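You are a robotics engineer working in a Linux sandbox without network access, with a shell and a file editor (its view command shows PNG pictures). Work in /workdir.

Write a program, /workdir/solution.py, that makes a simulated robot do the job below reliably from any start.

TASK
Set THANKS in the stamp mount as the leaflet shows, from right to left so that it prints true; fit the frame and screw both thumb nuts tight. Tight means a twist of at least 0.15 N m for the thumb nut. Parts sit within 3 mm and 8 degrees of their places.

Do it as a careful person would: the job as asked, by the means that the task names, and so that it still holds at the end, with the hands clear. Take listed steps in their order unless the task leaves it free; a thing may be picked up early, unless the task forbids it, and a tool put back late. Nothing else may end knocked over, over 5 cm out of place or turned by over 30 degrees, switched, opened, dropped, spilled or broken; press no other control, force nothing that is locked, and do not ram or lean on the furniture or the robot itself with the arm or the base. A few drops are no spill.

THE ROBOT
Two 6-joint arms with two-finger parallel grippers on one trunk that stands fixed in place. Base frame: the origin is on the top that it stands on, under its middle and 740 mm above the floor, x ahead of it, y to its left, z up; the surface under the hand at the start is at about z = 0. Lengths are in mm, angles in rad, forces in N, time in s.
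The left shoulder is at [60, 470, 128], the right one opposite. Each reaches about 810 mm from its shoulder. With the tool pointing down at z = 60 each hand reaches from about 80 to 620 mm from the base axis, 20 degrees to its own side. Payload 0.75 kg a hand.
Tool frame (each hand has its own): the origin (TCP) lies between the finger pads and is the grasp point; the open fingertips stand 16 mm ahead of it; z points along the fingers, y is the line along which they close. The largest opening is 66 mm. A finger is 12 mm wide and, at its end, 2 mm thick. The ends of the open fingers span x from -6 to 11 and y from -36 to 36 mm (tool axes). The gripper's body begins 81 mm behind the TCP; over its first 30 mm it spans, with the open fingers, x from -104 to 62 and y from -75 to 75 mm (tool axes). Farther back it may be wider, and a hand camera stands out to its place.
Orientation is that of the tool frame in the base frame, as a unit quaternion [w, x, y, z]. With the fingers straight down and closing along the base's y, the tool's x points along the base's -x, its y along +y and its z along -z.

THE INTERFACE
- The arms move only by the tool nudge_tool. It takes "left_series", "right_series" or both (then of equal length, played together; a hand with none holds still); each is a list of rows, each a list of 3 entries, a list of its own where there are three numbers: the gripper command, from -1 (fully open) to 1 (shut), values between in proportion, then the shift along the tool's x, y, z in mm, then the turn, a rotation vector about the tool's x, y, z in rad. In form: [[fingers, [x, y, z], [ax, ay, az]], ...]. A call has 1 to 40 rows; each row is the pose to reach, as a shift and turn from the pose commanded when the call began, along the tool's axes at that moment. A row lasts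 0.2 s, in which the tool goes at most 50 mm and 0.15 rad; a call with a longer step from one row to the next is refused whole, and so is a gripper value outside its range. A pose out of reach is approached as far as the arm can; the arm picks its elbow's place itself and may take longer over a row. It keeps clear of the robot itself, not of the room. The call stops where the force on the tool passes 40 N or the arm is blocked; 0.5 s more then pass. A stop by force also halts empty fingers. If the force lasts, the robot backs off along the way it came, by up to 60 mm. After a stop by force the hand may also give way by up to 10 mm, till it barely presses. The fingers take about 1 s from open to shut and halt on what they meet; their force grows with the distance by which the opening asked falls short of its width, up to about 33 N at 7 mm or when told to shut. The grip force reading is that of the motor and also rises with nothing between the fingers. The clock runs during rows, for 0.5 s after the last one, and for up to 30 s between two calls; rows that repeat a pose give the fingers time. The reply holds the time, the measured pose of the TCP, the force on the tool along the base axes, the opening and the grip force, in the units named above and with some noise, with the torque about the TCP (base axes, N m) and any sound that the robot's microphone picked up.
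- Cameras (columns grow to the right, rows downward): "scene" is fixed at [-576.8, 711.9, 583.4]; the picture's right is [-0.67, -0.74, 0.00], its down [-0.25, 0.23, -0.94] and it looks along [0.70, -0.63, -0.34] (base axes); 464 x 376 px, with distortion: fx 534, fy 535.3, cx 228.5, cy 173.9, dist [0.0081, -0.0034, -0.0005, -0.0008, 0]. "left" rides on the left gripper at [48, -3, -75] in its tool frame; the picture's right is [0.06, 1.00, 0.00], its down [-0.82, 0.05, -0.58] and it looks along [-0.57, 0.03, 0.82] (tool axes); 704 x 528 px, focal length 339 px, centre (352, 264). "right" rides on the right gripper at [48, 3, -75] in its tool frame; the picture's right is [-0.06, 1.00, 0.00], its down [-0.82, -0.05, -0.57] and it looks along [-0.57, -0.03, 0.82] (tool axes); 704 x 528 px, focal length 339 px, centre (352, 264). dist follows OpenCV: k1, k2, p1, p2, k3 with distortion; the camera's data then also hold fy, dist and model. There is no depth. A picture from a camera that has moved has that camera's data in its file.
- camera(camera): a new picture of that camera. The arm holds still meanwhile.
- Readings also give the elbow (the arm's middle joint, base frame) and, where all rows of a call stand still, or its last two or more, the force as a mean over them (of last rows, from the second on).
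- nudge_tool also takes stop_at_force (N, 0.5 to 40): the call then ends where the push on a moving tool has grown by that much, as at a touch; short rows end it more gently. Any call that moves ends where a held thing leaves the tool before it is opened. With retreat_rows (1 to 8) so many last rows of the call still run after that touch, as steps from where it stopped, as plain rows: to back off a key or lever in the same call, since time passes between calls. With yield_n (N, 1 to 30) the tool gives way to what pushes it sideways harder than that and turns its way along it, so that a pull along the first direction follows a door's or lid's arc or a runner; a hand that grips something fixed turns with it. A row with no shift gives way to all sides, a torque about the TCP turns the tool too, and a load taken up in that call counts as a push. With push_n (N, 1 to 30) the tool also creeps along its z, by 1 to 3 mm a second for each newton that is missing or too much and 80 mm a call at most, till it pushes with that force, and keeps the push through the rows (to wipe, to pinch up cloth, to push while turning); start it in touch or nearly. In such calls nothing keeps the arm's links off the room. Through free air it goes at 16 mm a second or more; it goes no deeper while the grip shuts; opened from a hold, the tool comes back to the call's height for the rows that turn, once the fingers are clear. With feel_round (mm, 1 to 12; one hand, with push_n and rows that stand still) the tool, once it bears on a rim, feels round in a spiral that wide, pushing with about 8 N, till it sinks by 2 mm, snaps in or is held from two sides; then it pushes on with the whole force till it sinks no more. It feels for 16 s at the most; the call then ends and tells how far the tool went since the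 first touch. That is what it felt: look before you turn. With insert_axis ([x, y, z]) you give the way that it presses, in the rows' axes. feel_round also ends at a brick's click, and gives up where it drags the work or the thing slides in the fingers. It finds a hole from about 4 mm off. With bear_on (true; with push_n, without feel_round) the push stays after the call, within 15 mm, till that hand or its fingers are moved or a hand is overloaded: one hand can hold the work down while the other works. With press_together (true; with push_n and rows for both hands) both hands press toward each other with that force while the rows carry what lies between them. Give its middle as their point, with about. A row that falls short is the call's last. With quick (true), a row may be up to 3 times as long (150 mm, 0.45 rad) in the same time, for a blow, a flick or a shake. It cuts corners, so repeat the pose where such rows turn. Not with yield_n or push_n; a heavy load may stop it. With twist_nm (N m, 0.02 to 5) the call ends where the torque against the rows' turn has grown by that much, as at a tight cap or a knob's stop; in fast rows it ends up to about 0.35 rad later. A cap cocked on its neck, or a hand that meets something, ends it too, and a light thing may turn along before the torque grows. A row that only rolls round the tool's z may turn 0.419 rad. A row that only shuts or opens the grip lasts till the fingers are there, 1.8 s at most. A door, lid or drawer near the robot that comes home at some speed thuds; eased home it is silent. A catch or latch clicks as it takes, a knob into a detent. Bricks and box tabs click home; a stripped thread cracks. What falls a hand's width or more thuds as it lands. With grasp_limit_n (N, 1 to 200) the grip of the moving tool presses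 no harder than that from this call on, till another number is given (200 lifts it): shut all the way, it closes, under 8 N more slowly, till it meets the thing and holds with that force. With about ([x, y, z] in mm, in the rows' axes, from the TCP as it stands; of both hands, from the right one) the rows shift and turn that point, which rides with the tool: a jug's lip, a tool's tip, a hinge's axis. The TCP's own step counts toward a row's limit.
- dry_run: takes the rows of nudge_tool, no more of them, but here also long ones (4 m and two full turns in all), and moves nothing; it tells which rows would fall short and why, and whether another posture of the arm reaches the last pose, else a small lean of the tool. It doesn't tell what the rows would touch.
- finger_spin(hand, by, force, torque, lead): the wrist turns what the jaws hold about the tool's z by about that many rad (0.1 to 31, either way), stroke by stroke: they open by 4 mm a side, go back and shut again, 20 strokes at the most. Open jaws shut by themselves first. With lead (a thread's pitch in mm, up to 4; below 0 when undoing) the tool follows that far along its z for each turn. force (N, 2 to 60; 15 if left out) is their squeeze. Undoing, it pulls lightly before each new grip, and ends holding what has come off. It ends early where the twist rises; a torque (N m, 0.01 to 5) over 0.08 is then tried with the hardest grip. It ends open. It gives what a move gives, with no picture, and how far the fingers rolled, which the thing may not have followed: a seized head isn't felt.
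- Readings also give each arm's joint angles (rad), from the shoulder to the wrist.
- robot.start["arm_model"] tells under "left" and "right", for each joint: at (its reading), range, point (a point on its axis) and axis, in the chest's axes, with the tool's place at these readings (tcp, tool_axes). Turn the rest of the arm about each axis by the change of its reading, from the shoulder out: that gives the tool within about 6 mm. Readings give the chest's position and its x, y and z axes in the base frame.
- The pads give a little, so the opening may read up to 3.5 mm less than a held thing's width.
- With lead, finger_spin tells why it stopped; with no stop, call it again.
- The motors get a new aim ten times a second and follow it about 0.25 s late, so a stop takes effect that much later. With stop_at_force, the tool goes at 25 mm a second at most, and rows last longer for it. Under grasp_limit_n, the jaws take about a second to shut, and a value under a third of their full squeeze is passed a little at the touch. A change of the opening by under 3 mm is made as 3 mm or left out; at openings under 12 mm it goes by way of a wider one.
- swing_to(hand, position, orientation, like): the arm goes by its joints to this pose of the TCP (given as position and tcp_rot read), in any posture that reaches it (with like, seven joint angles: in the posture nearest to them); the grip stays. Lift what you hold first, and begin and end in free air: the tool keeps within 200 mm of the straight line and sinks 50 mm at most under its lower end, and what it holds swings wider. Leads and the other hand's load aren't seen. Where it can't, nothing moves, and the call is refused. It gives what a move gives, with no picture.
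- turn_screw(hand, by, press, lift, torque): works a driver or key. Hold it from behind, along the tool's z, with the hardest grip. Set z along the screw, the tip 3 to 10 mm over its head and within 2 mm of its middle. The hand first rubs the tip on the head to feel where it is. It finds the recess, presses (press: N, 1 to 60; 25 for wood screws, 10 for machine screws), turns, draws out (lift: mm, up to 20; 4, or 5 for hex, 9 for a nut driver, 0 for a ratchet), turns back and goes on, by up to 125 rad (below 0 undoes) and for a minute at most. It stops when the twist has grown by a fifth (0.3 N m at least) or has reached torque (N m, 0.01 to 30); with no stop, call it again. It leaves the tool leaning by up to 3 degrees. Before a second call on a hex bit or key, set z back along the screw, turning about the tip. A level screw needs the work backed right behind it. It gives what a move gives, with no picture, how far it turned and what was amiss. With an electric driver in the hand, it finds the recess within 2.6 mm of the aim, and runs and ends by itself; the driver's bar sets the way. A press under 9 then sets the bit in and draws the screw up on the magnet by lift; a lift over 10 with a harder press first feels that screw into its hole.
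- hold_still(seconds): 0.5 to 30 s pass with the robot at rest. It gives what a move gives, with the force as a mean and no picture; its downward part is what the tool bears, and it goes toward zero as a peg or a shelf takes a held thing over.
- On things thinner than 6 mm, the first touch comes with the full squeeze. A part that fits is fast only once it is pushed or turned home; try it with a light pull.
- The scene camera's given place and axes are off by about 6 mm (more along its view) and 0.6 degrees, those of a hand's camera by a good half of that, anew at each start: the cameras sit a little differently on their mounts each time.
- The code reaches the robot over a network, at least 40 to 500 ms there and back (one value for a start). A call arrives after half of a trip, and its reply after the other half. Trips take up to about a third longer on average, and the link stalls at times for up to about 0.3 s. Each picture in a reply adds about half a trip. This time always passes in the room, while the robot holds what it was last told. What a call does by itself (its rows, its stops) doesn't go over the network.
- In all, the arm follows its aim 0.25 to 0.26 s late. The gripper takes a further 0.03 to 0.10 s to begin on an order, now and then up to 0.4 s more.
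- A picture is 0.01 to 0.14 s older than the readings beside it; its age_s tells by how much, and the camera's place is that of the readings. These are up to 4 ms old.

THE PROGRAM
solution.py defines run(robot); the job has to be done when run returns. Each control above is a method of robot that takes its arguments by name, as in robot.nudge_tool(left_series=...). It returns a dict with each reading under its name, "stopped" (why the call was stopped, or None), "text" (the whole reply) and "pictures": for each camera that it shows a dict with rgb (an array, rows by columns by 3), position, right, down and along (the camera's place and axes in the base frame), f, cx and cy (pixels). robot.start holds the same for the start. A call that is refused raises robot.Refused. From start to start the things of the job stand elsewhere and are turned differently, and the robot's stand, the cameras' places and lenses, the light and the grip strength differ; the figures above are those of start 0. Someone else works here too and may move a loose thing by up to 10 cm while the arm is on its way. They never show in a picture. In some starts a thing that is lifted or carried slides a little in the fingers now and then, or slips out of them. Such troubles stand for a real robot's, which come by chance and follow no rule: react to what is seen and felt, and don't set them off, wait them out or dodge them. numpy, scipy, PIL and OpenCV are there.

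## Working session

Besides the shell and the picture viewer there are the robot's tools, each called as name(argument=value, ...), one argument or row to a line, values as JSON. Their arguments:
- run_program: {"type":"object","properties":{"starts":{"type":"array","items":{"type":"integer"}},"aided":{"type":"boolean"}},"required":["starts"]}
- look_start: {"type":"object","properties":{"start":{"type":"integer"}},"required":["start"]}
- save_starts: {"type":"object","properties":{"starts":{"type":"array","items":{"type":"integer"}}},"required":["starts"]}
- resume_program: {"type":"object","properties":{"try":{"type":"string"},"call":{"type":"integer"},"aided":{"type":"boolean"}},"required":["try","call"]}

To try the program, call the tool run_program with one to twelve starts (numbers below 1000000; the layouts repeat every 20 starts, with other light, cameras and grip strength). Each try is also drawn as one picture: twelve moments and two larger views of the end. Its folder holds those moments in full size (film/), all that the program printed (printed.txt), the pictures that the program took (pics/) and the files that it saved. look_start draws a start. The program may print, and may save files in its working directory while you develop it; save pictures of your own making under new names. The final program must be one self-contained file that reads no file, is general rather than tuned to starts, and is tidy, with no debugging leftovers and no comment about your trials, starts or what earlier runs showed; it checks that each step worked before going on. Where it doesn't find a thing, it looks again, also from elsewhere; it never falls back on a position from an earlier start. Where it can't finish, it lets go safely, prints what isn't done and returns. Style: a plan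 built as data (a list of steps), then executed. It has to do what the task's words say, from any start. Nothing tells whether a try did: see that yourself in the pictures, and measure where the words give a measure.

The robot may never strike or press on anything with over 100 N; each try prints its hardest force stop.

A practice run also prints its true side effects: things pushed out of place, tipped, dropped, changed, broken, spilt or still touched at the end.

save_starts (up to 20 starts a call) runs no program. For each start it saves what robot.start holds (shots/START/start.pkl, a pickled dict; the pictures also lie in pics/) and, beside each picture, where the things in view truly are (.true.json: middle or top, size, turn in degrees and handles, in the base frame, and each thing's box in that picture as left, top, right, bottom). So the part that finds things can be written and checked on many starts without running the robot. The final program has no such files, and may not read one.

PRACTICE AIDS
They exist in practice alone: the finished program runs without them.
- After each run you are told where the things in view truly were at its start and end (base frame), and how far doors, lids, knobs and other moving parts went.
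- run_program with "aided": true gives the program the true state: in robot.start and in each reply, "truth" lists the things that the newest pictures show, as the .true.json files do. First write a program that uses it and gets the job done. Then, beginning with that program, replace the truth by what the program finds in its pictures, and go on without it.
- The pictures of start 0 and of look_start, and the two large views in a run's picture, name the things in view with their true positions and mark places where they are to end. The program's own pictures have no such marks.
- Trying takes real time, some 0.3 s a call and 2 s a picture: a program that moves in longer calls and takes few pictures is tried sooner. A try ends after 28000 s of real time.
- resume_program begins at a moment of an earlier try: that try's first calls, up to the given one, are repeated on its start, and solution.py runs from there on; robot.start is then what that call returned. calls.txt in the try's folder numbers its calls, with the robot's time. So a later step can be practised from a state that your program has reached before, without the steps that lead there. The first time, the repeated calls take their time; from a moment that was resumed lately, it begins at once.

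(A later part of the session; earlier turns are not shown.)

```bash
cd /workdir; cat src/d_hand.py src/e_find.py
```

```text
# ---------------------------------------------------------------- the hands

JOINTS = [0, 1, 3, 4, 5, 6]
WIDEST = 66.0
FINGERTIP = np.array([3.4, 0, 16])
ROW_TIME = 0.2
STRAIGHTEST = 0.52
RAIL = grid((-30, 30), (-75, 0, 75), [-95])
# How far a joint's command has to lead it, for the arm's weight and for friction: a fixed part, and a part that grows
# with each mm that the elbow stands out from the shoulder.
SAG = np.array([[0, -13.5, -5.2, 0, -1.3, 0], [0, -0.059, 0, 0, 0, 0]]) / 1000
FRICTION = np.array([[3, 13.3, 7.8, 3, 3.9, 4], [0, 0.031, 0, 0, 0, 0]]) / 1000


class Hand:
    """One arm with its gripper and camera. Poses are true ones: the readings, corrected by the calibration."""

    def __init__(self, robot, name):
        self.robot, self.name = robot, name
        start = robot.start
        model = start["arm_model"][name]
        chest = pose(start["chest position"], np.transpose(start["chest axes"]))
        self.zero, self.limits = np.array(model["at"])[JOINTS], np.array(model["range"])[JOINTS]
        self.pivots = carry(chest, model["point"])[JOINTS]
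        self.axes = unit(np.array(model["axis"])[JOINTS] @ chest[:3, :3].T)
        self.rest = chest @ pose(model["tcp"], Rotation.from_matrix(np.transpose(model["tool_axes"])).as_matrix())
        self.wrist = carry(inverse(self.rest), self.pivots[4]) * UP
        self.span = norm(carry(self.forward(np.array([0, 0, STRAIGHTEST, 0, 0, 0])), self.wrist) - self.pivots[1])
        self.offsets = np.zeros(6)
        self.read(start)
        self.aim = self.command_for(self.joints, 0)
        self.given_eye = inverse(self.forward(self.joints)) @ self.camera_pose(start["pictures"][name])
        self.eye, self.white = self.given_eye, np.ones(3, np.float32)
        self.grip, self.aim_known, self.last_goal = -1.0, False, None

    @staticmethod
    def camera_pose(picture):
        axes = np.transpose([picture["right"], picture["down"], picture["along"]])
        return pose(picture["position"], Rotation.from_matrix(axes).as_matrix())

    def read(self, reply):
        w, x, y, z = reply[self.name + "_tcp_rot"]
        reading = pose(reply[self.name + "_position"], Rotation.from_quat([x, y, z, w]).as_matrix())
        self.joints = self.backward(reading, np.array(reply[self.name + "_joint angles"])[JOINTS])
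        self.opening, self.twist = reply[self.name + "_width"], reply[self.name + "_moment"][2]

    def chain(self, joints):
        """The tool's pose, and each joint's axis and a point on it."""
        place, axes, pivots = np.eye(4), [], []
        for axis, pivot, angle in zip(self.axes, self.pivots, joints - self.zero):
            axes.append(place[:3, :3] @ axis)
            pivots.append(carry(place, pivot))
            turn = spin(axis * angle)
            place = place @ pose(pivot - turn @ pivot, turn)
        return place @ self.rest, np.array(axes), np.array(pivots)

    def forward(self, joints):
        return self.chain(joints)[0]

    def backward(self, goal, joints):
        joints = joints.copy()
        for _ in range(40):
            place, axes, pivots = self.chain(joints)
            jacobian = np.vstack([np.cross(axes, place[:3, 3] - pivots).T, axes.T * 200])
            error = np.r_[goal[:3, 3] - place[:3, 3], turn_between(place, goal) * 200]
            if norm(error) < 0.005:
                break
            step = np.linalg.solve(jacobian.T @ jacobian + 4 * np.eye(6), jacobian.T @ error)
            joints += step / max(1, abs(step).max() / 0.4)
        return joints

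    def true_pose(self, joints):
        return self.forward(joints + self.offsets)

    @property
    def tool(self):
        return self.true_pose(self.joints)

    @property
    def wound(self):
        """How far the wrist is turned from its middle, clockwise as seen from behind the tool."""
        return self.joints[5] * np.sign(self.axes[5] @ self.rest[:3, 2])

    def joints_for(self, goal):
        """The readings with which the tool truly stands at goal."""
        place = self.forward(self.zero)
        seed = self.zero.copy()
        bearing = [np.arctan2(*(p[:2, 3] - self.pivots[0, :2])[::-1]) for p in (place, goal)]
        seed[0] += (bearing[1] - bearing[0]) * self.axes[0, 2]
        roll = turn_between(self.forward(seed), goal) @ self.chain(seed)[1][5]
        seed[5] += roll
        joints = self.backward(goal, seed) - self.offsets
        joints[5] = (joints[5] + np.pi) % (2 * np.pi) - np.pi
        return joints

    def may_reach(self, goal):
        """Whether goal is neither too far from the shoulder, nor so near that the gripper would meet it."""
        nearest = norm(carry(goal, RAIL)[:, :2] - self.pivots[0, :2], axis=1).min()
        return nearest > 128 and norm(carry(goal, self.wrist) - self.pivots[1]) < self.span

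    def reaches(self, goal):
        if not self.may_reach(goal):
            return False
        joints = self.joints_for(goal)
        inside = (joints > self.limits[:, 0] + 0.08).all() and (joints < self.limits[:, 1] - 0.08).all()
        return inside and norm(self.true_pose(joints) - goal) < 0.1

    def look(self):
        picture = self.robot.camera(camera=self.name)["pictures"][self.name]
        self.joints = self.backward(self.camera_pose(picture) @ inverse(self.given_eye), self.joints)
        return View(self, picture, self.joints, self.opening)

    def play(self, steps, **options):
        """Plays shifts and turns from the commanded pose in one call. Tells whether no rising twist ended it."""
        series = [[self.grip, step[:3].tolist(), step[3:].tolist()] for step in steps]
        reply = self.robot.nudge_tool(**{self.name + "_series": series}, **options)
        self.read(reply)
        self.aim = self.aim @ pose(steps[-1][:3], spin(steps[-1][3:]))
        stop = reply["stopped"] or ("it fell short" if "short by" in reply["text"] else "")
        if stop:
            self.aim, self.aim_known = self.command_for(self.joints, 0), False
            if "torque grew" not in stop:
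                raise Trouble(f"the {self.name} hand did not get through its move: {stop}")
        return not stop

    def send(self, commands):
        """Plays commanded poses, one a row, with more rows between them where a step would be too long."""
        rows, last = [], self.aim
        for command in commands:
            shift, turn = command[:3, 3] - last[:3, 3], turn_between(last, command)
            parts = int(max(norm(shift) / 47, norm(turn) / 0.142)) + 1
            rows += [moved(last, shift * k / parts, turn * k / parts) for k in range(1, parts + 1)]
            last = command
        for k in range(0, len(rows), 20):
            self.play([difference(self.aim, row) for row in rows[k:k + 20]])

    def roll(self, angle, **options):
        """Turns the tool clockwise round the line through the middle of its fingertips."""
        turns = np.linspace(0, angle, int(abs(angle) / 0.142) + 2)[1:]
        return self.play([np.array([FINGERTIP[0] * (1 - np.cos(turn)), -FINGERTIP[0] * np.sin(turn), 0, 0, 0, turn])
                          for turn in turns], **options)

    def path(self, start, goal, speed):
        """Joint targets, one a row, that take the tool straight to goal and ease in and out."""
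        begin, end = self.true_pose(start), self.joints_for(goal)
        way = goal[:3, 3] - begin[:3, 3]
        swing = abs((end - start)[5] - (end - start)[0]) + tilt_of(inverse(begin) @ goal)
        need = max(norm(way) / (speed * ROW_TIME), swing / 0.135)
        count = int(need + min(3, 1 + 2 * need))
        pace = np.minimum(np.minimum(np.arange(count) + 1, np.arange(count, 0, -1)), 3)
        for share in np.cumsum(pace) / pace.sum():
            between = start + self.offsets + share * (end - start)
            yield self.backward(pose(begin[:3, 3] + share * way, self.forward(between)[:3, :3]), between) - self.offsets

    def command_for(self, joints, senses):
        """The pose to command so that the joints come to these readings, each turning in its sense (0: at rest)."""
        place, _, pivots = self.chain(joints)
        load = np.array([1, (pivots[2] - pivots[1])[:2] @ unit((place[:3, 3] - pivots[0])[:2])])
        return self.forward(joints + load @ SAG + senses * (load @ FRICTION))

    def move(self, *goals, speed=200.0, opening=None, pressing=False):
        """Goes through the goals, leading each joint by its friction; pressing, it goes on from its last goal."""
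        if opening is not None:
            self.grip = 1 - 2 * opening / WIDEST
        target, senses = self.last_goal if pressing else (self.joints, np.zeros(6))
        farthest, commands = target, []
        for goal in goals:
            for target in self.path(target, goal, speed):
                step = target - farthest
                senses = np.where(abs(step) > 0.0012, np.sign(step), senses)
                farthest = np.where(step * senses > 0, target, farthest)
                commands.append(self.command_for(target, senses))
        self.last_goal = target, senses
        self.send(commands + commands[-1:])

    def settle(self, goal, within, **options):
        """Comes down onto goal, again if need be, till it is that near along the tool's axes. Gives how far off it is."""
        shift = np.zeros(3)
        for attempt in range(5):
            if attempt:
                self.move(raised(moved(goal, shift), 9), **options)
            self.move(moved(goal, shift), **options)
            deeper = 0
            while deeper < 4 and (short := self.tool[2, 3] - goal[2, 3]) > within[2]:
                deeper += min(0.7 * short, 3)
                self.move(raised(moved(goal, shift), -deeper), pressing=True, **options)
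                note('  deeper', short, deeper, dd(difference(goal, self.tool)))  #dev
            error = difference(goal, self.tool)
            if (abs(error[:3]) < within).all() and norm(error[3:]) < 0.02:
                break
            note('settle off', dd(error))  #dev
            shift += np.clip(goal[:3, 3] - self.tool[:3, 3], -4, 4) / (attempt + 2)
        return error

    def swing(self, goal):
        """Goes to goal through free air, by a call that leaves no doubt about the commanded pose."""
        joints = self.joints_for(goal)
        self.aim = self.command_for(joints, 0)
        x, y, z, w = Rotation.from_matrix(self.aim[:3, :3]).as_quat().tolist()
        self.read(self.robot.swing_to(hand=self.name, position=self.aim[:3, 3].tolist(), orientation=[w, x, y, z],
                                      like=np.insert(joints, 2, 0).tolist()))
        self.aim_known = True

    def rise(self, height, **options):
        """Goes straight up to that height, unless the tool is higher."""
        if self.tool[2, 3] < height - 5:
            self.move(raised(self.tool, height - self.tool[2, 3]), **options)
        if not self.aim_known:
            self.swing(self.tool)

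    def set_jaws(self, opening):
        self.grip = 1 - 2 * opening / WIDEST
        self.play([np.zeros(6)])

    def relax(self, press=0.0):
        """Commands the pose at which the tool stands, so that it neither pushes nor creeps, or one press mm lower."""
        self.send([raised(self.command_for(self.joints, 0), -press)])


# ---------------------------------------------------------------- finding the things

def tints(image):
    """How far each pixel leans to red (above 0) or brass (below 0), and how warm its colour is."""
    red, green, blue = image.transpose(2, 0, 1)
    light = image.mean(2) + 8
    return ((red + blue) / 2 - green) / light, (red - blue) / light


def normalised(patches):
    flat = patches.reshape(*patches.shape[:-2], -1)
    return unit(flat - flat.mean(-1, keepdims=True))


def letter_patterns():
    """Each letter at each of LETTER_YAWS, half a mm a pixel, drawn about its centre of area; and those centres."""
    patterns, centres = [], []
    for outlines in LETTERS.values():
        areas = [cv2.moments(outline.astype(np.float32)) for outline in outlines]
        signs = [1] + [-1] * (len(areas) - 1)
        total = [sum(sign * area[key] for sign, area in zip(signs, areas)) for key in ("m10", "m01", "m00")]
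        centres.append(np.array([total[0], total[1], 0]) / total[2])
        for yaw in LETTER_YAWS:
            drawing = np.zeros((196, 196), np.float32)
            turned = [(outline - centres[-1][:2]) @ spin((0, 0, yaw))[:2, :2].T for outline in outlines]
            cv2.fillPoly(drawing, [(outline[:, ::-1] * 8 + 97.5).round().astype(np.int32) for outline in turned], 1)
            patterns.append(cv2.resize(cv2.GaussianBlur(drawing, (0, 0), 5), (49, 49), interpolation=cv2.INTER_AREA))
    return normalised(np.array(patterns)), dict(zip(LETTERS, centres))


LETTER_YAWS = np.arange(72) * 2 * np.pi / 72
PATTERNS, INK_CENTRES = letter_patterns()


def patch(view, image, middle, reach, step):
    """The picture as it lies on a level plane round a point; rows run along x and columns along y."""
    steps = around(reach, step)
    points = middle + grid(steps, steps, [0]).reshape(len(steps), len(steps), 3)
    return sample(image, view.project(points)), view.sees(points)


def blobs(view, kind):
    """The middle and the number of pixels of each patch of brass, for nuts, or else of the letters' red."""
    lean, warmth = tints(view.image)
    mask = np.uint8((lean < -0.13) & (warmth > 0.75) if kind == "nut" else lean > 0.22)
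    if kind == "nut":
        mask = cv2.morphologyEx(mask, cv2.MORPH_CLOSE, np.ones((5, 5)))
    _, _, stats, middles = cv2.connectedComponentsWithStats(mask * view.free)
    return [(middle, pixels) for middle, pixels in zip(middles[1:], stats[1:, cv2.CC_STAT_AREA]) if pixels >= 25]


def level_blobs(view, kind, z, smallest, largest):
    """The middles, taken at height z, of the patches whose area in mm² lies in that range and that are seen steeply."""
    eye = view.camera[:3, 3]
    for middle, pixels in blobs(view, kind):
        point, a, b = (view.ground(middle + step, z) for step in ((0, 0), (1, 0), (0, 1)))
        if smallest < pixels * norm(np.cross(a - point, b - point)) < largest and norm(point - eye) < 1.85 * (eye[2] - z):
            yield point


class Sighting:
    """A loose thing seen in one picture: for each kind that it may be, how well that fits and how it would lie."""

    def __init__(self, view, point, scores, places):
        self.view, self.point, self.scores, self.places = view, point, scores, places


def sightings(view):
    lean, _ = tints(view.image)
    found = []
    for point in level_blobs(view, "letter", LETTER_TOP - 0.7, 70, 380):
        wide, seen = patch(view, np.clip(lean, 0, 0.6) * view.image.mean(2) ** 0.5, point, 13.5, 0.5)
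        if seen[8:-8, 8:-8].all():
            shifted = np.lib.stride_tricks.sliding_window_view(wide, (49, 49))
            match = (normalised(shifted).reshape(49, -1) @ PATTERNS.T).reshape(7, 7, len(LETTERS), -1)
            scores, places = {}, {}
            for k, letter in enumerate(LETTERS):
                i, j, turn = np.unravel_index(match[:, :, k].argmax(), (7, 7, len(LETTER_YAWS)))
                scores[letter] = match[i, j, k, turn]
                ink = upright((point[0] + (i - 3) / 2, point[1] + (j - 3) / 2, 0), LETTER_YAWS[turn])
                places[letter] = ink @ pose(-INK_CENTRES[letter])
            found.append(Sighting(view, point, scores, places))
    for point in level_blobs(view, "nut", 6.5, 400, 1100):
        if patch(view, lean, point, 10, 5)[1].all():
            fit = view.refine(SHAPES["nut"], pose((point[0], point[1], 0)), (4, 4, 0.5, 0.005, 0.005, 0.001))
            found.append(Sighting(view, point, {"nut": fit.share}, {"nut": fit.place}))
    return found


# For each kind of thing: the middle of its coloured part, and the turns from upright with which it may have fallen.
MARKS = {**dict.fromkeys(LETTERS, (LETTER_TOP - 1) * UP), "nut": NUT_HEIGHT / 2 * UP}
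TILTS = np.array([-1.85, -1.57, -1.25, -0.85, -0.42, 0.42, 0.85, 1.25, 1.57, 1.85])
LIES = dict.fromkeys(LETTERS, np.vstack([grid([0], [0, *TILTS], [0]), grid(TILTS, [0], [0])]))
LIES.update(nut=grid([0], (0, 0.35, 0.7, 1.1, np.pi / 2), [0]))


def fit_to_all(shape, place, views):
    """The mean of the places at which the views show the shape; they disagree by some mm, but little in turn."""
    for turning, reaches in ((0.1, (9, 6, 4)), (0.06, (6, 4, 3)), (0.04, (5, 3, 2)), (0.01, (5, 3, 2, 2))):
        fits = [view.refine(shape, place, (2.5, 2.5, 1.5, turning, turning, turning), reaches) for view in views]
        step = np.average([difference(place, fit.place) for fit in fits], axis=0, weights=[fit.hits + 1 for fit in fits])
        place = place @ pose(step[:3], spin(step[3:]))
    return Fit(place, sum(fit.hits for fit in fits), sum(fit.in_sight for fit in fits), None)


def find_fallen(kind, views, seen_in, pixel):
    """Fits the thing to all views, lying in any way and at any height, with its coloured part at that pixel of one."""
    shape, fields = SHAPES[kind], [edge_field(view.image, 2.5) * view.free[..., None] for view in views]
    middle, square, guesses = seen_in.ground(pixel, 20), grid(around(8, 2), around(8, 2), [0]), []
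    for lie, yaw in itertools.product(LIES[kind], np.arange(24) * np.pi / 12):
        guess = upright(middle, yaw) @ pose(axes=spin(lie)) @ pose(-MARKS[kind])
        lowest = middle[2] - carry(guess, shape.points)[:, 2].min()
        shifts = np.vstack([seen_in.ground(pixel, lowest + z) - middle + square for z in range(0, 52, 4)])
        maps = [view.agreement(shape, guess, np.c_[shifts, shifts * 0], field) for view, field in zip(views, fields)]
        scores = sum(each + 3 * maximum_filter(each.reshape(-1, 9, 9), (1, 3, 3)).ravel() for each in maps)
        guesses.append((scores.max(), moved(guess, shifts[scores.argmax()])))
    guesses.sort(key=lambda guess: -guess[0])
    return max((fit_to_all(shape, place, views) for _, place in guesses[:30]), key=lambda fit: fit.hits * fit.share)
```

```bash
cd /workdir; cat src/f_calibrate.py src/g_bench.py
```

```text
# ---------------------------------------------------------------- calibration

TABLE = np.array([[20, -520], [720, 340]])
CELL = 2.0
CELLS = np.stack(np.meshgrid(*(np.arange(*ends, CELL) for ends in TABLE.T), indexing="ij"), axis=2)
# How far the joints' readings and the camera's given place on the hand may be off.
DOUBT = np.array([0.012, 0.012, 0.012, 0.04, 0.04, 0.04, 2.5, 2.5, 3.7, 0.0045, 0.0045, 0.0045])
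WIDE = (50, 50, 50, 0.3, 0.3, 0.3)


def from_above(view, z):
    """The picture laid onto a level plane over the table, and which of its cells the camera sees well."""
    points = np.dstack([CELLS, np.full(CELLS.shape[:2], z)])
    eye = view.camera[:3, 3]
    return sample(view.image, view.project(points)), view.sees(points) & (norm(points - eye, axis=2) < 2 * eye[2])


def balance_white(hand, views):
    """Scales the camera's colours so that the table is a middling grey."""
    table = np.vstack([image[seen] for image, seen in (from_above(view, 0) for view in views)])
    gain = np.float32(120 / np.median(table, axis=0))
    hand.white = hand.white * gain
    for view in views:
        view.image *= gain


def wooden(image):
    lean, warmth = tints(image)
    return (warmth > 0.22) & (lean < 0.15)


def facing(view, place):
    """Axes whose z points from the place to the camera."""
    toward = unit(view.camera[:3, 3] - place[:3, 3])
    across = unit(np.cross(place[:3, 1], toward))
    return np.transpose([across, np.cross(toward, across), toward])


def find_mount(view):
    """Fits the mount to a patch of wood of its size, if the picture shows one."""
    image, seen = from_above(view, 12)
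    wood = cv2.morphologyEx((wooden(image) & seen).astype(np.uint8), cv2.MORPH_CLOSE, np.ones((3, 3)))
    wood = cv2.morphologyEx(wood, cv2.MORPH_OPEN, cv2.getStructuringElement(cv2.MORPH_ELLIPSE, (29, 29)))
    for outline in cv2.findContours(wood, cv2.RETR_EXTERNAL, cv2.CHAIN_APPROX_NONE)[0]:
        corners = TABLE[0] + CELL * cv2.boxPoints(cv2.minAreaRect(outline))[:, ::-1]
        short, long = sorted((corners[1] - corners[0], corners[2] - corners[1]), key=norm)
        if 65 < norm(short) < 115 and 230 < norm(long) < 320:
            guess = upright((*corners.mean(0), 0), np.arctan(-long[0] / (long[1] + 1e-9)))
            tilts = around(0.09, 0.045)
            offsets = grid(around(9, 3), around(12, 4), around(24, 12), tilts, tilts, around(0.05, 0.025))
            return view.search(SHAPES["mount"], guess, offsets, 2.5, WIDE, facing(view, guess))
    return Fit(STILL, 0, 0, None)


class Observation:
    """Where a camera saw the mount, or its own fingers, and how much each direction of that counts."""

    def __init__(self, view, fit, of_fingers):
        self.hand, self.joints, self.of_fingers = view.hand, view.joints, of_fingers
        self.seen = inverse(view.camera) @ fit.place
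        spread = 4 * inverse(fit.information) + np.diag([0.4, 0.4, 0.4, 0.0025, 0.0025, 0.0025]) ** 2
        self.weights = np.linalg.cholesky(inverse(spread)).T

    def misses(self, mount):
        thing = STILL if self.of_fingers else inverse(self.hand.true_pose(self.joints)) @ mount
        return self.weights @ difference(self.seen, inverse(self.hand.eye) @ thing)


def observe_mount(view, guess, reaches):
    fit = view.refine(SHAPES["mount"], guess, WIDE, reaches, guess[:3, :3])
    return [Observation(view, fit, False)] if fit.sound(0.6, 60) else []


def observe_fingers(view):
    """Seeks the fingers from where the camera should see them, and from places round that, till all their edges fit."""
    for shift in sorted(grid(*[(-6, 0, 6)] * 3), key=norm):
        fit = view.refine(finger_shape(view.opening), moved(view.tool, shift), (4, 4, 4, 0.01, 0.01, 0.01),
                          (30, 20, 12, 8, 5, 3, 2), view.tool[:3, :3], masked=False)
        if fit.sound(0.88, 100):
            return [Observation(view, fit, True)]
    return []


def adjust(hands, observations, mount):
    """Sets the joints' offsets and the cameras' places to agree best with the observations. Gives the mount's place."""
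    def apply(x):
        for hand, part in zip(hands, x[3:].reshape(-1, 12) * DOUBT):
            hand.offsets, hand.eye = part[:6], moved(hand.given_eye, part[6:9], part[9:])
        return moved(mount, (100 * x[0], 100 * x[1], 0), (0, 0, x[2]))

    def residuals(x):
        place = apply(x)
        return np.concatenate([observation.misses(place) for observation in observations] + [x])

    start = np.zeros(3 + 12 * len(hands))
    return apply(solve(residuals, solve(residuals, start, 2)[0], 4, 6 * len(observations), 2.5)[0])


def edges_from_above(views, z):
    """The mean of the pictures' edges, laid onto a level plane."""
    field, count = 0, 0.5
    for view in views:
        image, seen = from_above(view, z)
        field, count = field + edge_field(image, 1.0) * seen[..., None], count + seen
    return np.float32(field / count[..., None])


def best_matches(field, points, tangents, weights, yaws, bonus=0):
    """For each yaw, how well a level outline matches the field's edges at best, and where; the best first."""
    half, peaks = int(norm(points, axis=1).max() / CELL) + 1, []
    for yaw in yaws:
        cells, (x, y, _) = (points @ spin((0, 0, yaw)).T / CELL + half).round().astype(int), spin((0, 0, yaw)) @ tangents.T
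        pattern = np.zeros((2 * half + 1, 2 * half + 1, 2), np.float32)
        pattern[cells[:, 0], cells[:, 1]] = np.transpose([x * x - y * y, -2 * x * y] * weights / abs(weights).sum())
        match = bonus + sum(cv2.filter2D(field[..., k], -1, pattern[..., k], borderType=cv2.BORDER_CONSTANT) for k in (0, 1))
        peaks.append((match.max(), upright((*CELLS.reshape(-1, 2)[match.argmax()], 0), yaw)))
    return sorted(peaks, key=lambda peak: -peak[0])


def find_frame(views, mount):
    """Matches the frame's outline against all edges as seen from above, on its rest or on the table."""
    shape = SHAPES["frame"]
    on_mount = (abs((CELLS - mount[:2, 3]) @ mount[:2, :2]) < (46, 139)).all(2)
    for height in (REST_HEIGHT, 0):
        field = edges_from_above(views, height + FRAME_THICKNESS) * ~on_mount[..., None]
        peaks = best_matches(field, shape.points, shape.tangents, np.ones(len(shape.points)), around(np.pi / 2, 0.035))
        for guess in (raised(place, height) for _, place in peaks[:8]):
            for view in sorted(views, key=lambda view: -view.shown_size(shape, guess))[:2]:
                fit = view.search(shape, guess, LEVEL_OFFSETS, 1.5, LEVEL_SLACK)
                if fit.sound(0.7, 120):
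                    return fit.place
    return None


def find_leaflet(views, mount):
    """The middle of the leaflet's foot, which is the nearest edge of that length behind the mount."""
    points = grid([0], around(LEAFLET_HALF + 60, CELL), [0])
    weights = np.where(abs(points[:, 1]) < LEAFLET_HALF, 1.0, -1.0)
    behind = CELLS[..., 0] - mount[0, 3]
    bonus = np.where(behind > 80, -0.004 * behind, -9)
    _, guess = best_matches(edges_from_above(views, 0), points, points * 0 + (0, 1, 0), weights, around(0.2, 0.006), bonus)[0]
    offsets = grid(around(6, 2), around(30, 2), [0], [0], [0], [0])
    fit = max((view.search(leaflet_shape(), guess, offsets, 1.5, (4, 10, 1, 0.002, 0.02, 0.01)) for view in views),
              key=lambda fit: fit.hits)
    note('leaflet', guess, fit.place, fit.hits, fit.share, [t['centre'] + [t['yaw']] for t in TRACE.truth or [] if t['name'] == 'leaflet'] if TRACE else '')  #dev
    return upright(fit.place[:3, 3], yaw_of(fit.place)) if fit.sound(0.6, 50) else guess


LEVEL_OFFSETS = grid(around(6, 1.5), around(6, 1.5), [0], [0], [0], around(0.045, 0.015))
LEVEL_SLACK = (3, 3, 1, 0.005, 0.005, 0.05)


# ---------------------------------------------------------------- what stands where

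WORD = "THANKS"
NUTS = ("first nut", "second nut")
CLEAR_HEIGHT = 90.0
SURE = {False: 0.88, True: 0.5}
PARK = {"left": (270, 330, 250), "right": (270, -330, 250)}
# Tours over the table: for each hand, the tool's yaw and the points from which it looks.
TOURS = [
    {"left": (-np.pi / 2, grid([310], range(300, 50, -60), [230])),
     "right": (np.pi / 2, grid([310], range(-440, -50, 55), [230]))},
    {"left": (0.0, grid([160, 260, 360], [120], [200])),
     "right": (0.0, np.vstack([grid([160, 260, 360], [-120], [200]), grid([400, 310, 220], [-300], [200])]))},
]


def kind_of(name):
    return "nut" if name in NUTS else name


class Bench:
    """The hands, where the things were last seen or got lost, and how the fitted ones lie in the mount's axes."""

    def __init__(self, robot):
        self.robot = robot
        self.hands = [Hand(robot, name) for name in ("left", "right")]
        self.places, self.traces, self.fitted = {"pole": STILL}, {}, {}
        self.load, self.done = None, set()

    def set_back(self, hand, tool):
        """The pose drawn toward the shoulder until the gripper can turn in front of the leaflet."""
        if "leaflet" not in self.places:
            return tool
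        leaflet, toward = self.places["leaflet"], unit((hand.pivots[0] - tool[:3, 3]) * (1, 1, 0))
        excess = (inverse(leaflet) @ tool)[0, 3] + 45
        return moved(tool, toward * max(excess, 0) / max(-toward @ leaflet[:3, 0], 0.3))

    def cross(self, hand, goal, **options):
        """Goes to above goal over the top of everything, and round the leaflet."""
        hand.rise(CLEAR_HEIGHT, speed=120)
        start, end = hand.tool, at_height(goal, max(CLEAR_HEIGHT, goal[2, 3]))
        ways = [self.set_back(hand, tool) for tool in (start, end) if apart(self.set_back(hand, tool), tool) > 1]
        hand.move(*ways, end, **options)

    def park(self, hand):
        self.cross(hand, pointing_down(PARK[hand.name], 0), opening=WIDEST)

    def travel(self, hand, goal, **options):
        """Goes to above goal, once the other hand is out of the way."""
        for other in self.hands:
            if other is not hand and norm(other.tool[:3, 3] - PARK[other.name]) > 30:
                self.park(other)
        self.cross(hand, goal, **options)

    def tour(self, stations):
        views = []
        for hand in self.hands:
            yaw, points = stations[hand.name]
            for point in points:
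                self.travel(hand, pointing_down(point, yaw), opening=WIDEST)
                views.append(hand.look())
        return views

    def calibrate(self, views):
        """Finds the mount, and by it and the fingers how the hands truly stand."""
        fingers, sights = [], []
        for hand in self.hands:
            own = [view for view in views if view.hand is hand]
            balance_white(hand, own)
            fingers += sum((observe_fingers(view) for view in own[-4:]), [])
            if not any(observation.hand is hand for observation in fingers):
                raise Trouble(f"the {hand.name} camera did not find its fingers")
        adjust(self.hands, fingers, STILL)
        for hand in self.hands:
            for view in reversed([view for view in views if view.hand is hand]):
                view.update()
                fit = find_mount(view)
                if fit.sound(0.75, 200):
                    sights += observe_mount(view, fit.place, (3, 2))
                    mount = upright((*fit.place[:2, 3], 0), yaw_of(fit.place))
                    break
            else:
                raise Trouble(f"the {hand.name} camera did not find the mount")
        for reaches in ((6, 4, 3, 2), (3, 2, 2)):
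            mount = adjust(self.hands, fingers + sights, mount)
            for view in views:
                view.update()
            sights = sum((observe_mount(view, mount, reaches) for view in views), [])
        self.places["mount"] = adjust(self.hands, fingers + sights, mount)
        for view in views:
            view.update()
        note('mount', self.places["mount"], truth('mount'), len(fingers), len(sights))  #dev
        for hand in self.hands: note(hand.name, (hand.offsets * 1000).round(), dd(difference(hand.given_eye, hand.eye)), [round(norm(o.misses(self.places["mount"])), 1) for o in fingers + sights if o.hand is hand])  #dev

    def survey(self):
        views = []
        for stations in TOURS:
            views += self.tour(stations)
            try:
                self.calibrate(views)
            except Trouble as trouble:
                print(f"Looking again: {trouble}")
                continue
            self.places["leaflet"] = find_leaflet(views, self.places["mount"])
            self.take_stock(views)
            self.note_frame(views)
            return
        raise Trouble("the hands cannot take their bearings")

    def take_stock(self, views):
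        """Notes where the blocks and nuts stand that the pictures show, and gives their names."""
        groups = []
        seen = [sighting for view in views for sighting in sightings(view) if self.is_loose(sighting)]
        for sighting in sorted(seen, key=lambda s: norm(s.point - s.view.camera[:3, 3])):
            same = [g for g in groups if g[0].scores.keys() == sighting.scores.keys() and norm(g[0].point - sighting.point) < 14]
            if same:
                same[0].append(sighting)
            else:
                groups.append([sighting])
        names = [name for name in (*LETTERS, *NUTS) if name not in self.fitted]
        merits = np.zeros((len(groups), len(names)))
        for (k, group), (n, name) in itertools.product(enumerate(groups), enumerate(names)):
            scores = {kind: np.mean([sighting.scores[kind] for sighting in group[:3]]) for kind in group[0].scores}
            score = scores.get(kind_of(name), 0)
            sure = score > SURE[name in NUTS] and score == max(scores.values())
            away = {other: apart(pose(group[0].point), self.places[other]) for other in names if other in self.places}
            if sure or score > 0.5 and name not in away and min(away.values(), default=99) > 15:
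                merits[k, n] = score - 0.0003 * away.get(name, 300)
        found = {names[n]: groups[k][0].places[kind_of(names[n])]
                 for k, n in zip(*linear_sum_assignment(merits, maximize=True)) if merits[k, n] > 0}
        for name in found: (name in self.places and apart(self.places[name], found[name]) < 8) or note('found', name, found[name], merits[:, names.index(name)].max(), truth(name))  #dev
        self.places.update(found)
        return set(found)

    def note_frame(self, views):
        frame = find_frame(views, self.places["mount"])
        note('frame', frame, truth('frame'))  #dev
        if frame is not None:
            self.places["frame"] = frame
            if frame[2, 3] > REST_HEIGHT / 2:
                self.places["rest"] = upright((*frame[:2, 3], 0), yaw_of(frame))

    def on_mount(self, point):
        return (abs(carry(inverse(self.places["mount"]), point)[:2]) < (36, 129)).all()

    def is_printed(self, view, point):
        return gaps(np.linspace(point, view.camera[:3, 3], 60), "leaflet", self.places["leaflet"]).min() < -16

    def is_loose(self, sighting):
        """Whether it is near enough the work to belong to it, and neither on the mount nor printed on the leaflet."""
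        point = sighting.point
        near = (TABLE[0] < point[:2]).all() and (point[:2] < TABLE[1]).all()
        return near and not self.on_mount(point) and not self.is_printed(sighting.view, point)
```

```bash
cd /workdir; cat src/h_plan.py src/i_carry.py
```

```text
# ---------------------------------------------------------------- choosing grasps

class Grip:
    """A way to hold a thing: the tool's pose in its axes, its width in the fingers, and whether it can be fitted so."""

    def __init__(self, cost, grasp, width, final):
        self.cost, self.grasp, self.width, self.final, self.opening = cost, grasp, width, final, width + 11


def grips(height, width, yaws, final_lean, cost=0.0, pitches=(0, -0.08, 0.08, -0.16, 0.16, -0.26, 0.26, 0.38, 0.5, 0.6, 0.68)):
    """Grips from above, upright and leaning, with the fingertips at that height on the thing."""
    return [Grip(cost + 12 * abs(roll) + 4 * abs(pitch),
                 pointing_down((0, 0, height + 3 * abs(pitch)), yaw) @ pose(axes=spin((roll, pitch, 0))) @ pose(-FINGERTIP),
                 width, max(abs(roll), abs(pitch)) <= final_lean)
            for yaw in yaws for roll in (0, -0.06, 0.06, -0.11, 0.11, -0.16, 0.16) for pitch in pitches]


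ALONG, ACROSS, ALL_ROUND = (0, np.pi), (-np.pi / 2, np.pi / 2), np.arange(12) * np.pi / 6
RIGHTING = (1.0, 1.12, 1.25, 1.4, 1.57, 1.8)
GRIPS = dict.fromkeys(LETTERS, grips(11.5, 22, ALONG, 0.3) + grips(11.5, BLOCK_WIDTH, ACROSS, -1) +
                      grips(13, 22, ALONG, -1, 0, RIGHTING) + grips(11, BLOCK_WIDTH, ACROSS, -1, 0, RIGHTING))
GRIPS["frame"] = grips(-7, 42, ACROSS, 0.1) + grips(-3, 42, ACROSS, 0.1, 0.8) + grips(1, 42, ACROSS, 0.1, 1.6)
GRIPS["nut"] = grips(2.2, 26, ALL_ROUND, 0) + grips(2.2, 26, ALONG, -1, 0, RIGHTING)
# What each thing takes up, as upright prisms: middle in y, half length in x and y, rounding beyond that, top.
BULK = dict.fromkeys(LETTERS, [(0, 9.5, 15, 0, 8), (0, 9.5, 11, 0, LETTER_TOP)])
BULK.update(nut=[(0, 0, 0, 13, NUT_HEIGHT)], frame=[(0, 21, 106, 0, FRAME_THICKNESS)],
            rest=[(0, 8, 80, 0, REST_HEIGHT), (-66, 28, 7, 0, REST_HEIGHT), (66, 28, 7, 0, REST_HEIGHT)],
            mount=[(0, 40, 133, 0, 9.4), (0, 25, 108, 0, MOUNT_TOP), (-STUD_Y, 0, 0, 3, STUD_TOP), (STUD_Y, 0, 0, 3, STUD_TOP)],
            pole=[(0, 0, 0, 53, 42), (0, 0, 0, 46, 68), (0, 0, 0, 32, 108), (0, 0, 0, 22, 160)])
RELAY_COST, POOR_SIGHT_COST = 1.2, 0.3
STEEPEST = 0.82


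def finger_points(opening):
    """Points on the outside of the fingers, in the tool's axes."""
    side, across, up = grid((-1, 1), (0, 0.5, 1), (0, 4, 8, 12, 17, 24, 32, 42, 54)).T
    return np.c_[-1.5 - 0.37 * up + across * (9.8 + 0.57 * up), side * (opening / 2 + 2.5 + 0.55 * up), 16 - up]


def body_points():
    """Points round the gripper's body and the wrist, in the tool's axes."""
    half = np.array([(62, 40), (30, 75), (-35, 75), (-70, 55), (-104, 35)])
    rim = np.vstack([half, half[::-1] * (1, -1)])
    levels = [(rim, -81), (rim, -111), (rim * 0.8, -160)]
    return np.vstack([np.c_[corners, np.full(len(rim), z)] for corners, z in levels] +
                     [edge[0] for corners, z in levels for edge in loop(corners, z, 25)])


BODY_POINTS = body_points()


def gaps(points, name, place):
    """How far each point is from the thing."""
    local = carry(inverse(place), points)
    if name == "leaflet":
        x, y, z = local.T
        return np.max([(LEAFLET_LEAN * z - x) / np.hypot(1, LEAFLET_LEAN), abs(y) - LEAFLET_HALF - 8, x - LEAFLET_DEPTH], axis=0) - 6
    y, half_x, half_y, rounding, top = np.array(BULK[kind_of(name)], float).T
    beyond = np.stack([abs(local[:, :1]) - half_x, abs(local[:, 1:2] - y) - half_y])
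    beside = norm(np.maximum(beyond, 0), axis=0) + np.minimum(beyond.max(0), 0) - rounding
    return np.maximum(beside, local[:, 2:] - top).min(1)


def tipped(name, place, grasp):
    """The upright place, or where the tool would lean too far for that, the thing on its edge, ready to tip onto it."""
    back, points = -(place @ grasp)[:3, 2], SHAPES[kind_of(name)].points
    place = moved(place, turn=max(0, np.arccos(min(back[2], 1)) - STEEPEST) * unit(np.cross(back, UP)))
    return raised(place, points[:, 2].min() - (points @ place[2, :3]).min())


class Move:
    """A way to take a thing: the hand, its grip, and where it can put the thing, if at its goal."""

    def __init__(self, cost, hand, grip, seat):
        self.cost, self.hand, self.grip, self.seat = cost, hand, grip, seat


class Planner(Bench):
    def seats(self, name):
        """The places, in the mount's axes, at which the thing may end."""
        if name == "frame":
            return [upright((0, 0, FRAME_SEAT), yaw) for yaw in (0, np.pi)]
        if name in NUTS:
            seats = [upright((0, y, NUT_SEAT), yaw) for y in (-STUD_Y, STUD_Y) for yaw in ALL_ROUND]
            taken = [self.places[other] for other in self.fitted if other in NUTS and other != name]
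            return [seat for seat in seats if all(apart(self.places["mount"] @ seat, nut) > 20 for nut in taken)]
        y = (WORD.index(name) + 0.5) * BLOCK_WIDTH - RECESS_END
        return [upright((0, y, RECESS_FLOOR), -np.pi / 2)]

    def crowding(self, name, hand, tool, grip):
        """A cost that grows as the hand comes near anything but the named thing."""
        fingers = carry(tool, np.vstack([finger_points(grip.opening), finger_points(grip.width)]))
        body = carry(tool, BODY_POINTS)
        points = np.vstack([fingers, body])
        room = min(gaps(points, other, place).min() for other, place in self.places.items() if other != name)
        way_in = np.linspace(0, 1, 6)[:, None, None] * (self.set_back(hand, tool) - tool)[:3, 3] + body + 40 * UP
        room = min(room, body[:, 2].min() - 8, gaps(way_in.reshape(-1, 3), "leaflet", self.places["leaflet"]).min())
        return 0.02 * max(0, 15 - room) + 0.3 * max(0, 4 - room) + 1.5 * max(0, -room, 0.5 - fingers[:, 2].min())

    @staticmethod
    def serves(hand, tool):
        return hand.reaches(tool) and hand.reaches(at_height(tool, CLEAR_HEIGHT))

    def seat_for(self, name, hand, grip):
        """A seat to which the hand can bring the thing in that grip."""
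        tools = [(seat, self.places["mount"] @ seat @ grip.grasp) for seat in self.seats(name) if grip.final]
        tools = [(seat, tool) for seat, tool in tools
                 if abs(tool[:3, 0] @ self.places["mount"][:3, 1]) > 0.9 and hand.may_reach(at_height(tool, CLEAR_HEIGHT))]
        tools.sort(key=lambda pair: abs(hand.joints_for(pair[1])[5]))
        return next((seat for seat, tool in tools if self.serves(hand, tool)), None)

    def choose(self, name, place, worst=14.0):
        """The cheapest way to take the thing from that place."""
        best = Move(worst, None, None, None)
        for grip in sorted(GRIPS[kind_of(name)], key=lambda grip: grip.cost):
            if grip.cost >= best.cost:
                break
            tool = place @ grip.grasp
            for hand in filter(lambda hand: hand.may_reach(tool), reversed(self.hands)):
                cost = grip.cost + self.crowding(name, hand, tool, grip)
                if cost < best.cost and self.serves(hand, tool):
                    seat = self.seat_for(name, hand, grip)
                    if seat is None:
                        cost += RELAY_COST
                    elif name in LETTERS and (seat @ grip.grasp)[1, 0] < 0:
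                        cost += POOR_SIGHT_COST
                    if cost < best.cost:
                        best = Move(cost, hand, grip, seat)
        return best

    def relay_place(self, name, hand, grip, grasp):
        """A free place on the table from which the thing can be brought to its seat, or else the one it came from."""
        spots = grid(np.arange(120, 420, 12), np.arange(-160, 160, 12), [0])
        room = np.min([gaps(spots, other, place) for other, place in self.places.items() if other != name], axis=0)
        far = [norm(spots[:, :2] - each.pivots[0, :2], axis=1) for each in self.hands]
        own = far[self.hands.index(hand)]
        badness = np.maximum(far[1] - 545, 0) + np.maximum(own - 555, 0) + 3 * np.maximum(45 - room, 0)
        best = (8.0, self.places[name])
        for k in np.argsort(badness + 0.01 * norm(spots - hand.tool[:3, 3], axis=1))[:120:4]:
            for place in (upright(spots[k], yaw) for yaw in ALL_ROUND):
                tool = tipped(name, place, grasp) @ grasp
                cost = 0.01 * badness[k] + self.crowding(name, hand, tool, grip)
                if room[k] > 24 and cost < best[0] and self.serves(hand, tool):
                    onward = self.choose(name, place, min(best[0] - cost, RELAY_COST))
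                    if onward.seat is not None:
                        best = (cost + onward.cost, tipped(name, place, grasp))
            if best[0] < 0.2:
                break
        return best[1]


# ---------------------------------------------------------------- taking, carrying and putting down

class Load:
    """The thing in a hand, the way in which it was to be taken, and the tool's pose in its axes as last seen."""

    def __init__(self, name, move, grasp):
        self.name, self.hand, self.grip, self.seat, self.grasp = name, move.hand, move.grip, move.seat, grasp

    @property
    def place(self):
        return self.hand.tool @ inverse(self.grasp)

    def move(self, *places, **options):
        self.hand.move(*(place @ self.grasp for place in places), **options)


def holds(hand, grip):
    return -4.5 < hand.opening - grip.width < 1.5


def alike(name, place, other):
    """The same place, turned as near to other as the thing's symmetry allows."""
    if name in NUTS:
        return place @ upright((0, 0, 0), yaw_of(inverse(place) @ other))
    if name in ("H", "N", "frame") and place[:3, 0] @ other[:3, 0] < 0:
        return place @ upright((0, 0, 0), np.pi)
    return place


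# How far each kind of thing is sought from where it should lie in the fingers, and how freely it is then fitted.
IN_FINGERS = dict.fromkeys(LETTERS, (grid(around(6, 1), around(3, 1), np.arange(-4, 11, 2), [0], around(0.1, 0.1), [0]),
                                     (3, 1.5, 1.5, 0.04, 0.08, 0.04)))
IN_FINGERS.update(frame=(IN_FINGERS["T"][0], (3, 1.5, 1.5, 0.004, 0.04, 0.02)),
                  nut=(grid(around(4, 1), around(2, 1), np.arange(-2, 7), [0], [0], [0]), (3, 1.5, 1, 0.004, 0.008, 0.002)))
ON_TABLE = dict.fromkeys(LETTERS, (3, 3, 1, 0.008, 0.008, 0.1))
ON_TABLE.update(nut=(3, 3, 0.2, 0.002, 0.002, 0.001))


class Carrier(Planner):
    def spot(self, name, view):
        """Fits the loose thing in a picture taken near it. Tells whether it is there, and notes it as lost if not."""
        kind, known = kind_of(name), self.places[name]
        in_view = self.take_stock([view])
        if name == "frame" or known[2, 3] > 4 or tilt_of(known) > 0.15:
            view.covers = [(self.stamp("mount"), self.places["mount"])]
            offsets = grid(around(6, 1.5), around(6, 1.5), around(3, 3), [0], [0], around(0.045, 0.015))
            fit = view.search(SHAPES[kind], known, offsets, 2.0, (3, 3, 1.5, 0.01, 0.01, 0.05))
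            there = fit.sound(0.7, 100) if name == "frame" else fit.sound(0.5, 20)
        else:
            fit = view.refine(SHAPES[kind], self.places[name], ON_TABLE[kind])
            there = name in in_view and fit.sound(0.5 if name in NUTS else 0.62)
        note('spot', name, fit.place, fit.hits, fit.share, there, truth(name))  #dev
        self.places[name] = alike(name, fit.place, known)
        if not there:
            self.lose(name, known)
        return there

    def lose(self, name, place):
        self.places.pop(name, None)
        self.traces[name] = place[:3, 3] * (1, 1, 0)

    def approach(self, name):
        """Brings a hand over the thing and sees it there. Gives the way to take it."""
        for _ in range(6):
            self.look_for(name)
            known = self.places[name]
            move = self.choose(name, known)
            if move.hand is None:
                self.lose(name, known)
                raise Trouble(f"no hand can get at {name}")
            note('approach', name, move.hand.name, move.cost, known @ move.grip.grasp, 'direct' if move.seat is not None else 'relay')  #dev
            self.travel(move.hand, known @ move.grip.grasp, opening=WIDEST)
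            move.hand.move(raised(known @ move.grip.grasp, 42), speed=120)
            if self.spot(name, move.hand.look()):
                place = self.places[name]
                cost = self.crowding(name, move.hand, place @ move.grip.grasp, move.grip)
                if apart(known, place) < 9 and norm(turn_between(known, place)) < 0.2 and cost < move.cost + 1:
                    return move
        raise Trouble(f"{name} does not show where it was seen")

    def look_for(self, name):
        """Finds the thing if it is lost: first round where it was, then anywhere on the table."""
        if name not in self.places and name in self.traces:
            self.look_round(name, self.traces.pop(name))
        for stations in TOURS:
            if name not in self.places:
                views = self.tour(stations)
                self.take_stock(views)
                if name == "frame":
                    self.note_frame(views)
        if name not in self.places:
            raise Trouble(f"{name} is not to be found")

    def lookouts(self, name, point):
        """Hands and their poses from which the point shows well, each from another side."""
        hands = sorted(self.hands, key=lambda hand: norm(point - hand.pivots[0]))
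        x, y, _ = point - hands[0].pivots[0]
        shifts = sorted(grid(around(160, 40), around(160, 40), [0]), key=norm)
        for yaw in np.arctan2(y, x) + np.array([0, 1.9, -1.9]):
            for hand, shift in itertools.product(hands, shifts):
                goal = pointing_down(point + shift + 125 * UP, yaw) @ pose((25, 0, 0))
                right, down, ahead = carry(inverse(goal @ hand.eye), point)
                if abs(right) < 0.6 * ahead and -0.5 * ahead < down < -0.15 * ahead and hand.may_reach(goal):
                    if self.crowding(name, hand, goal, GRIPS["nut"][0]) < 0.2 and hand.reaches(goal):
                        yield hand, goal
                        break

    def strays(self, name, view, point):
        """The patches of the thing's colour near the point that no other thing accounts for."""
        others = [carry(place, MARKS[kind_of(other)]) for other, place in self.places.items() if kind_of(other) in MARKS]
        for pixel, size in blobs(view, kind_of(name)):
            own = all(norm(view.ground(pixel, mark[2]) - mark) > 13 for mark in others)
            if own and norm(view.ground(pixel, 15) - point) < 140 and not self.is_printed(view, view.ground(pixel, 10)):
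                yield size, view, pixel

    def look_round(self, name, point):
        """Looks closely for a thing that may have fallen over, or onto something."""
        views = []
        for hand, goal in self.lookouts(name, point):
            self.travel(hand, goal, opening=WIDEST)
            views.append(hand.look())
            if name in self.take_stock(views[-1:]) and self.spot(name, views[-1]):
                return
        if name == "frame":
            return self.note_frame(views)
        strays = [stray for view in views for stray in self.strays(name, view, point)]
        for _, view, pixel in sorted(strays, key=lambda stray: -stray[0])[:3]:
            fit = find_fallen(kind_of(name), views, view, pixel)
            note('fallen', name, len(views), len(strays), fit.place, fit.hits, fit.share, carry(fit.place, 14 * UP), truth(name))  #dev
            if fit.sound(0.55, 50):
                self.places[name] = fit.place
                return

    def take(self, name):
        move = self.approach(name)
        hand, grip = move.hand, move.grip
        goal = self.places[name] @ grip.grasp
        hand.move(raised(goal, 24), speed=80, opening=grip.opening)
        error = hand.settle(goal, (1.5, 2.2, 1.5), speed=50)
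        load = Load(name, move, inverse(self.places[name]) @ hand.tool)
        if (abs(error[:3]) < 3.2).all():
            hand.set_jaws(0)
        note('take', name, dd(error), hand.opening, TRACE.last[hand.name + '_grasp_force'])  #dev
        if not holds(hand, grip):
            raise Trouble(f"the grasp on {name} missed")
        self.load = load
        return load

    def inspect_load(self, load):
        """Sees how the thing lies in the fingers. Gives the picture."""
        view, shape = load.hand.look(), SHAPES[kind_of(load.name)]
        view.covers = [(self.stamp("mount"), self.places["mount"])]
        guess, (offsets, slack) = load.place, IN_FINGERS[kind_of(load.name)]
        fit = view.search(shape, guess, offsets, 2.0, slack, view.tool[:3, :3])
        note('held', load.name, dd(difference(guess, fit.place)), fit.hits, fit.share, fit.place, truth(load.name), load.hand.opening)  #dev
        if not holds(load.hand, load.grip) or not fit.sound(0.5):
            raise Trouble(f"{load.name} is not in the fingers as it should be")
        load.grasp = inverse(fit.place) @ view.tool
        view.covers = [(shape, fit.place)]
        return view

    def stamp(self, base, without=None):
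        """The shape of the mount, or of its body alone, with the parts fitted so far."""
        parts = [(FITTED_SHAPES[kind_of(name)], place) for name, place in self.fitted.items() if name != without]
        return joined([(SHAPES[base], STILL), *parts])

    @staticmethod
    def lower(load, place, step):
        """Lowers the thing toward place in steps so short that it never presses hard. Gives how far above it stops."""
        gap = aim = load.place[2, 3] - place[2, 3]
        for _ in range(40):
            deepest = max(gap - step - 1.5, -2.0)
            aim = max(min(aim, gap) - step, deepest)
            load.move(raised(place, aim), speed=25, pressing=True)
            before, gap = gap, load.place[2, 3] - place[2, 3]
            note('  lower', dd(difference(place, load.place)), force(load.hand)[0], truth(load.name))  #dev
            if gap < 0.7 or before - gap < 0.6 and aim == deepest:
                break
        return gap

    def let_go(self, load):
        self.load = None
        load.hand.set_jaws(load.grip.opening - 2)
        load.hand.rise(CLEAR_HEIGHT, speed=80)

    def put_down(self, load):
        """Puts the thing down where it can be taken better."""
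        if load.name != "frame":
            place = self.relay_place(load.name, load.hand, load.grip, load.grasp)
        elif "rest" in self.places:
            place = alike("frame", raised(self.places["rest"], REST_HEIGHT), load.place)
        else:
            place = self.places["frame"]
        note('relay', place, place @ load.grasp)  #dev
        self.travel(load.hand, place @ load.grasp)
        load.move(raised(place, 32), speed=100)
        with suppress(Trouble):
            self.inspect_load(load)
        load.move(raised(place, 6), speed=60)
        self.lower(load, place, 3.2)
        self.places[load.name] = upright((*load.place[:2, 3], place[2, 3] * (load.name == "frame")), yaw_of(load.place))
        self.let_go(load)
```

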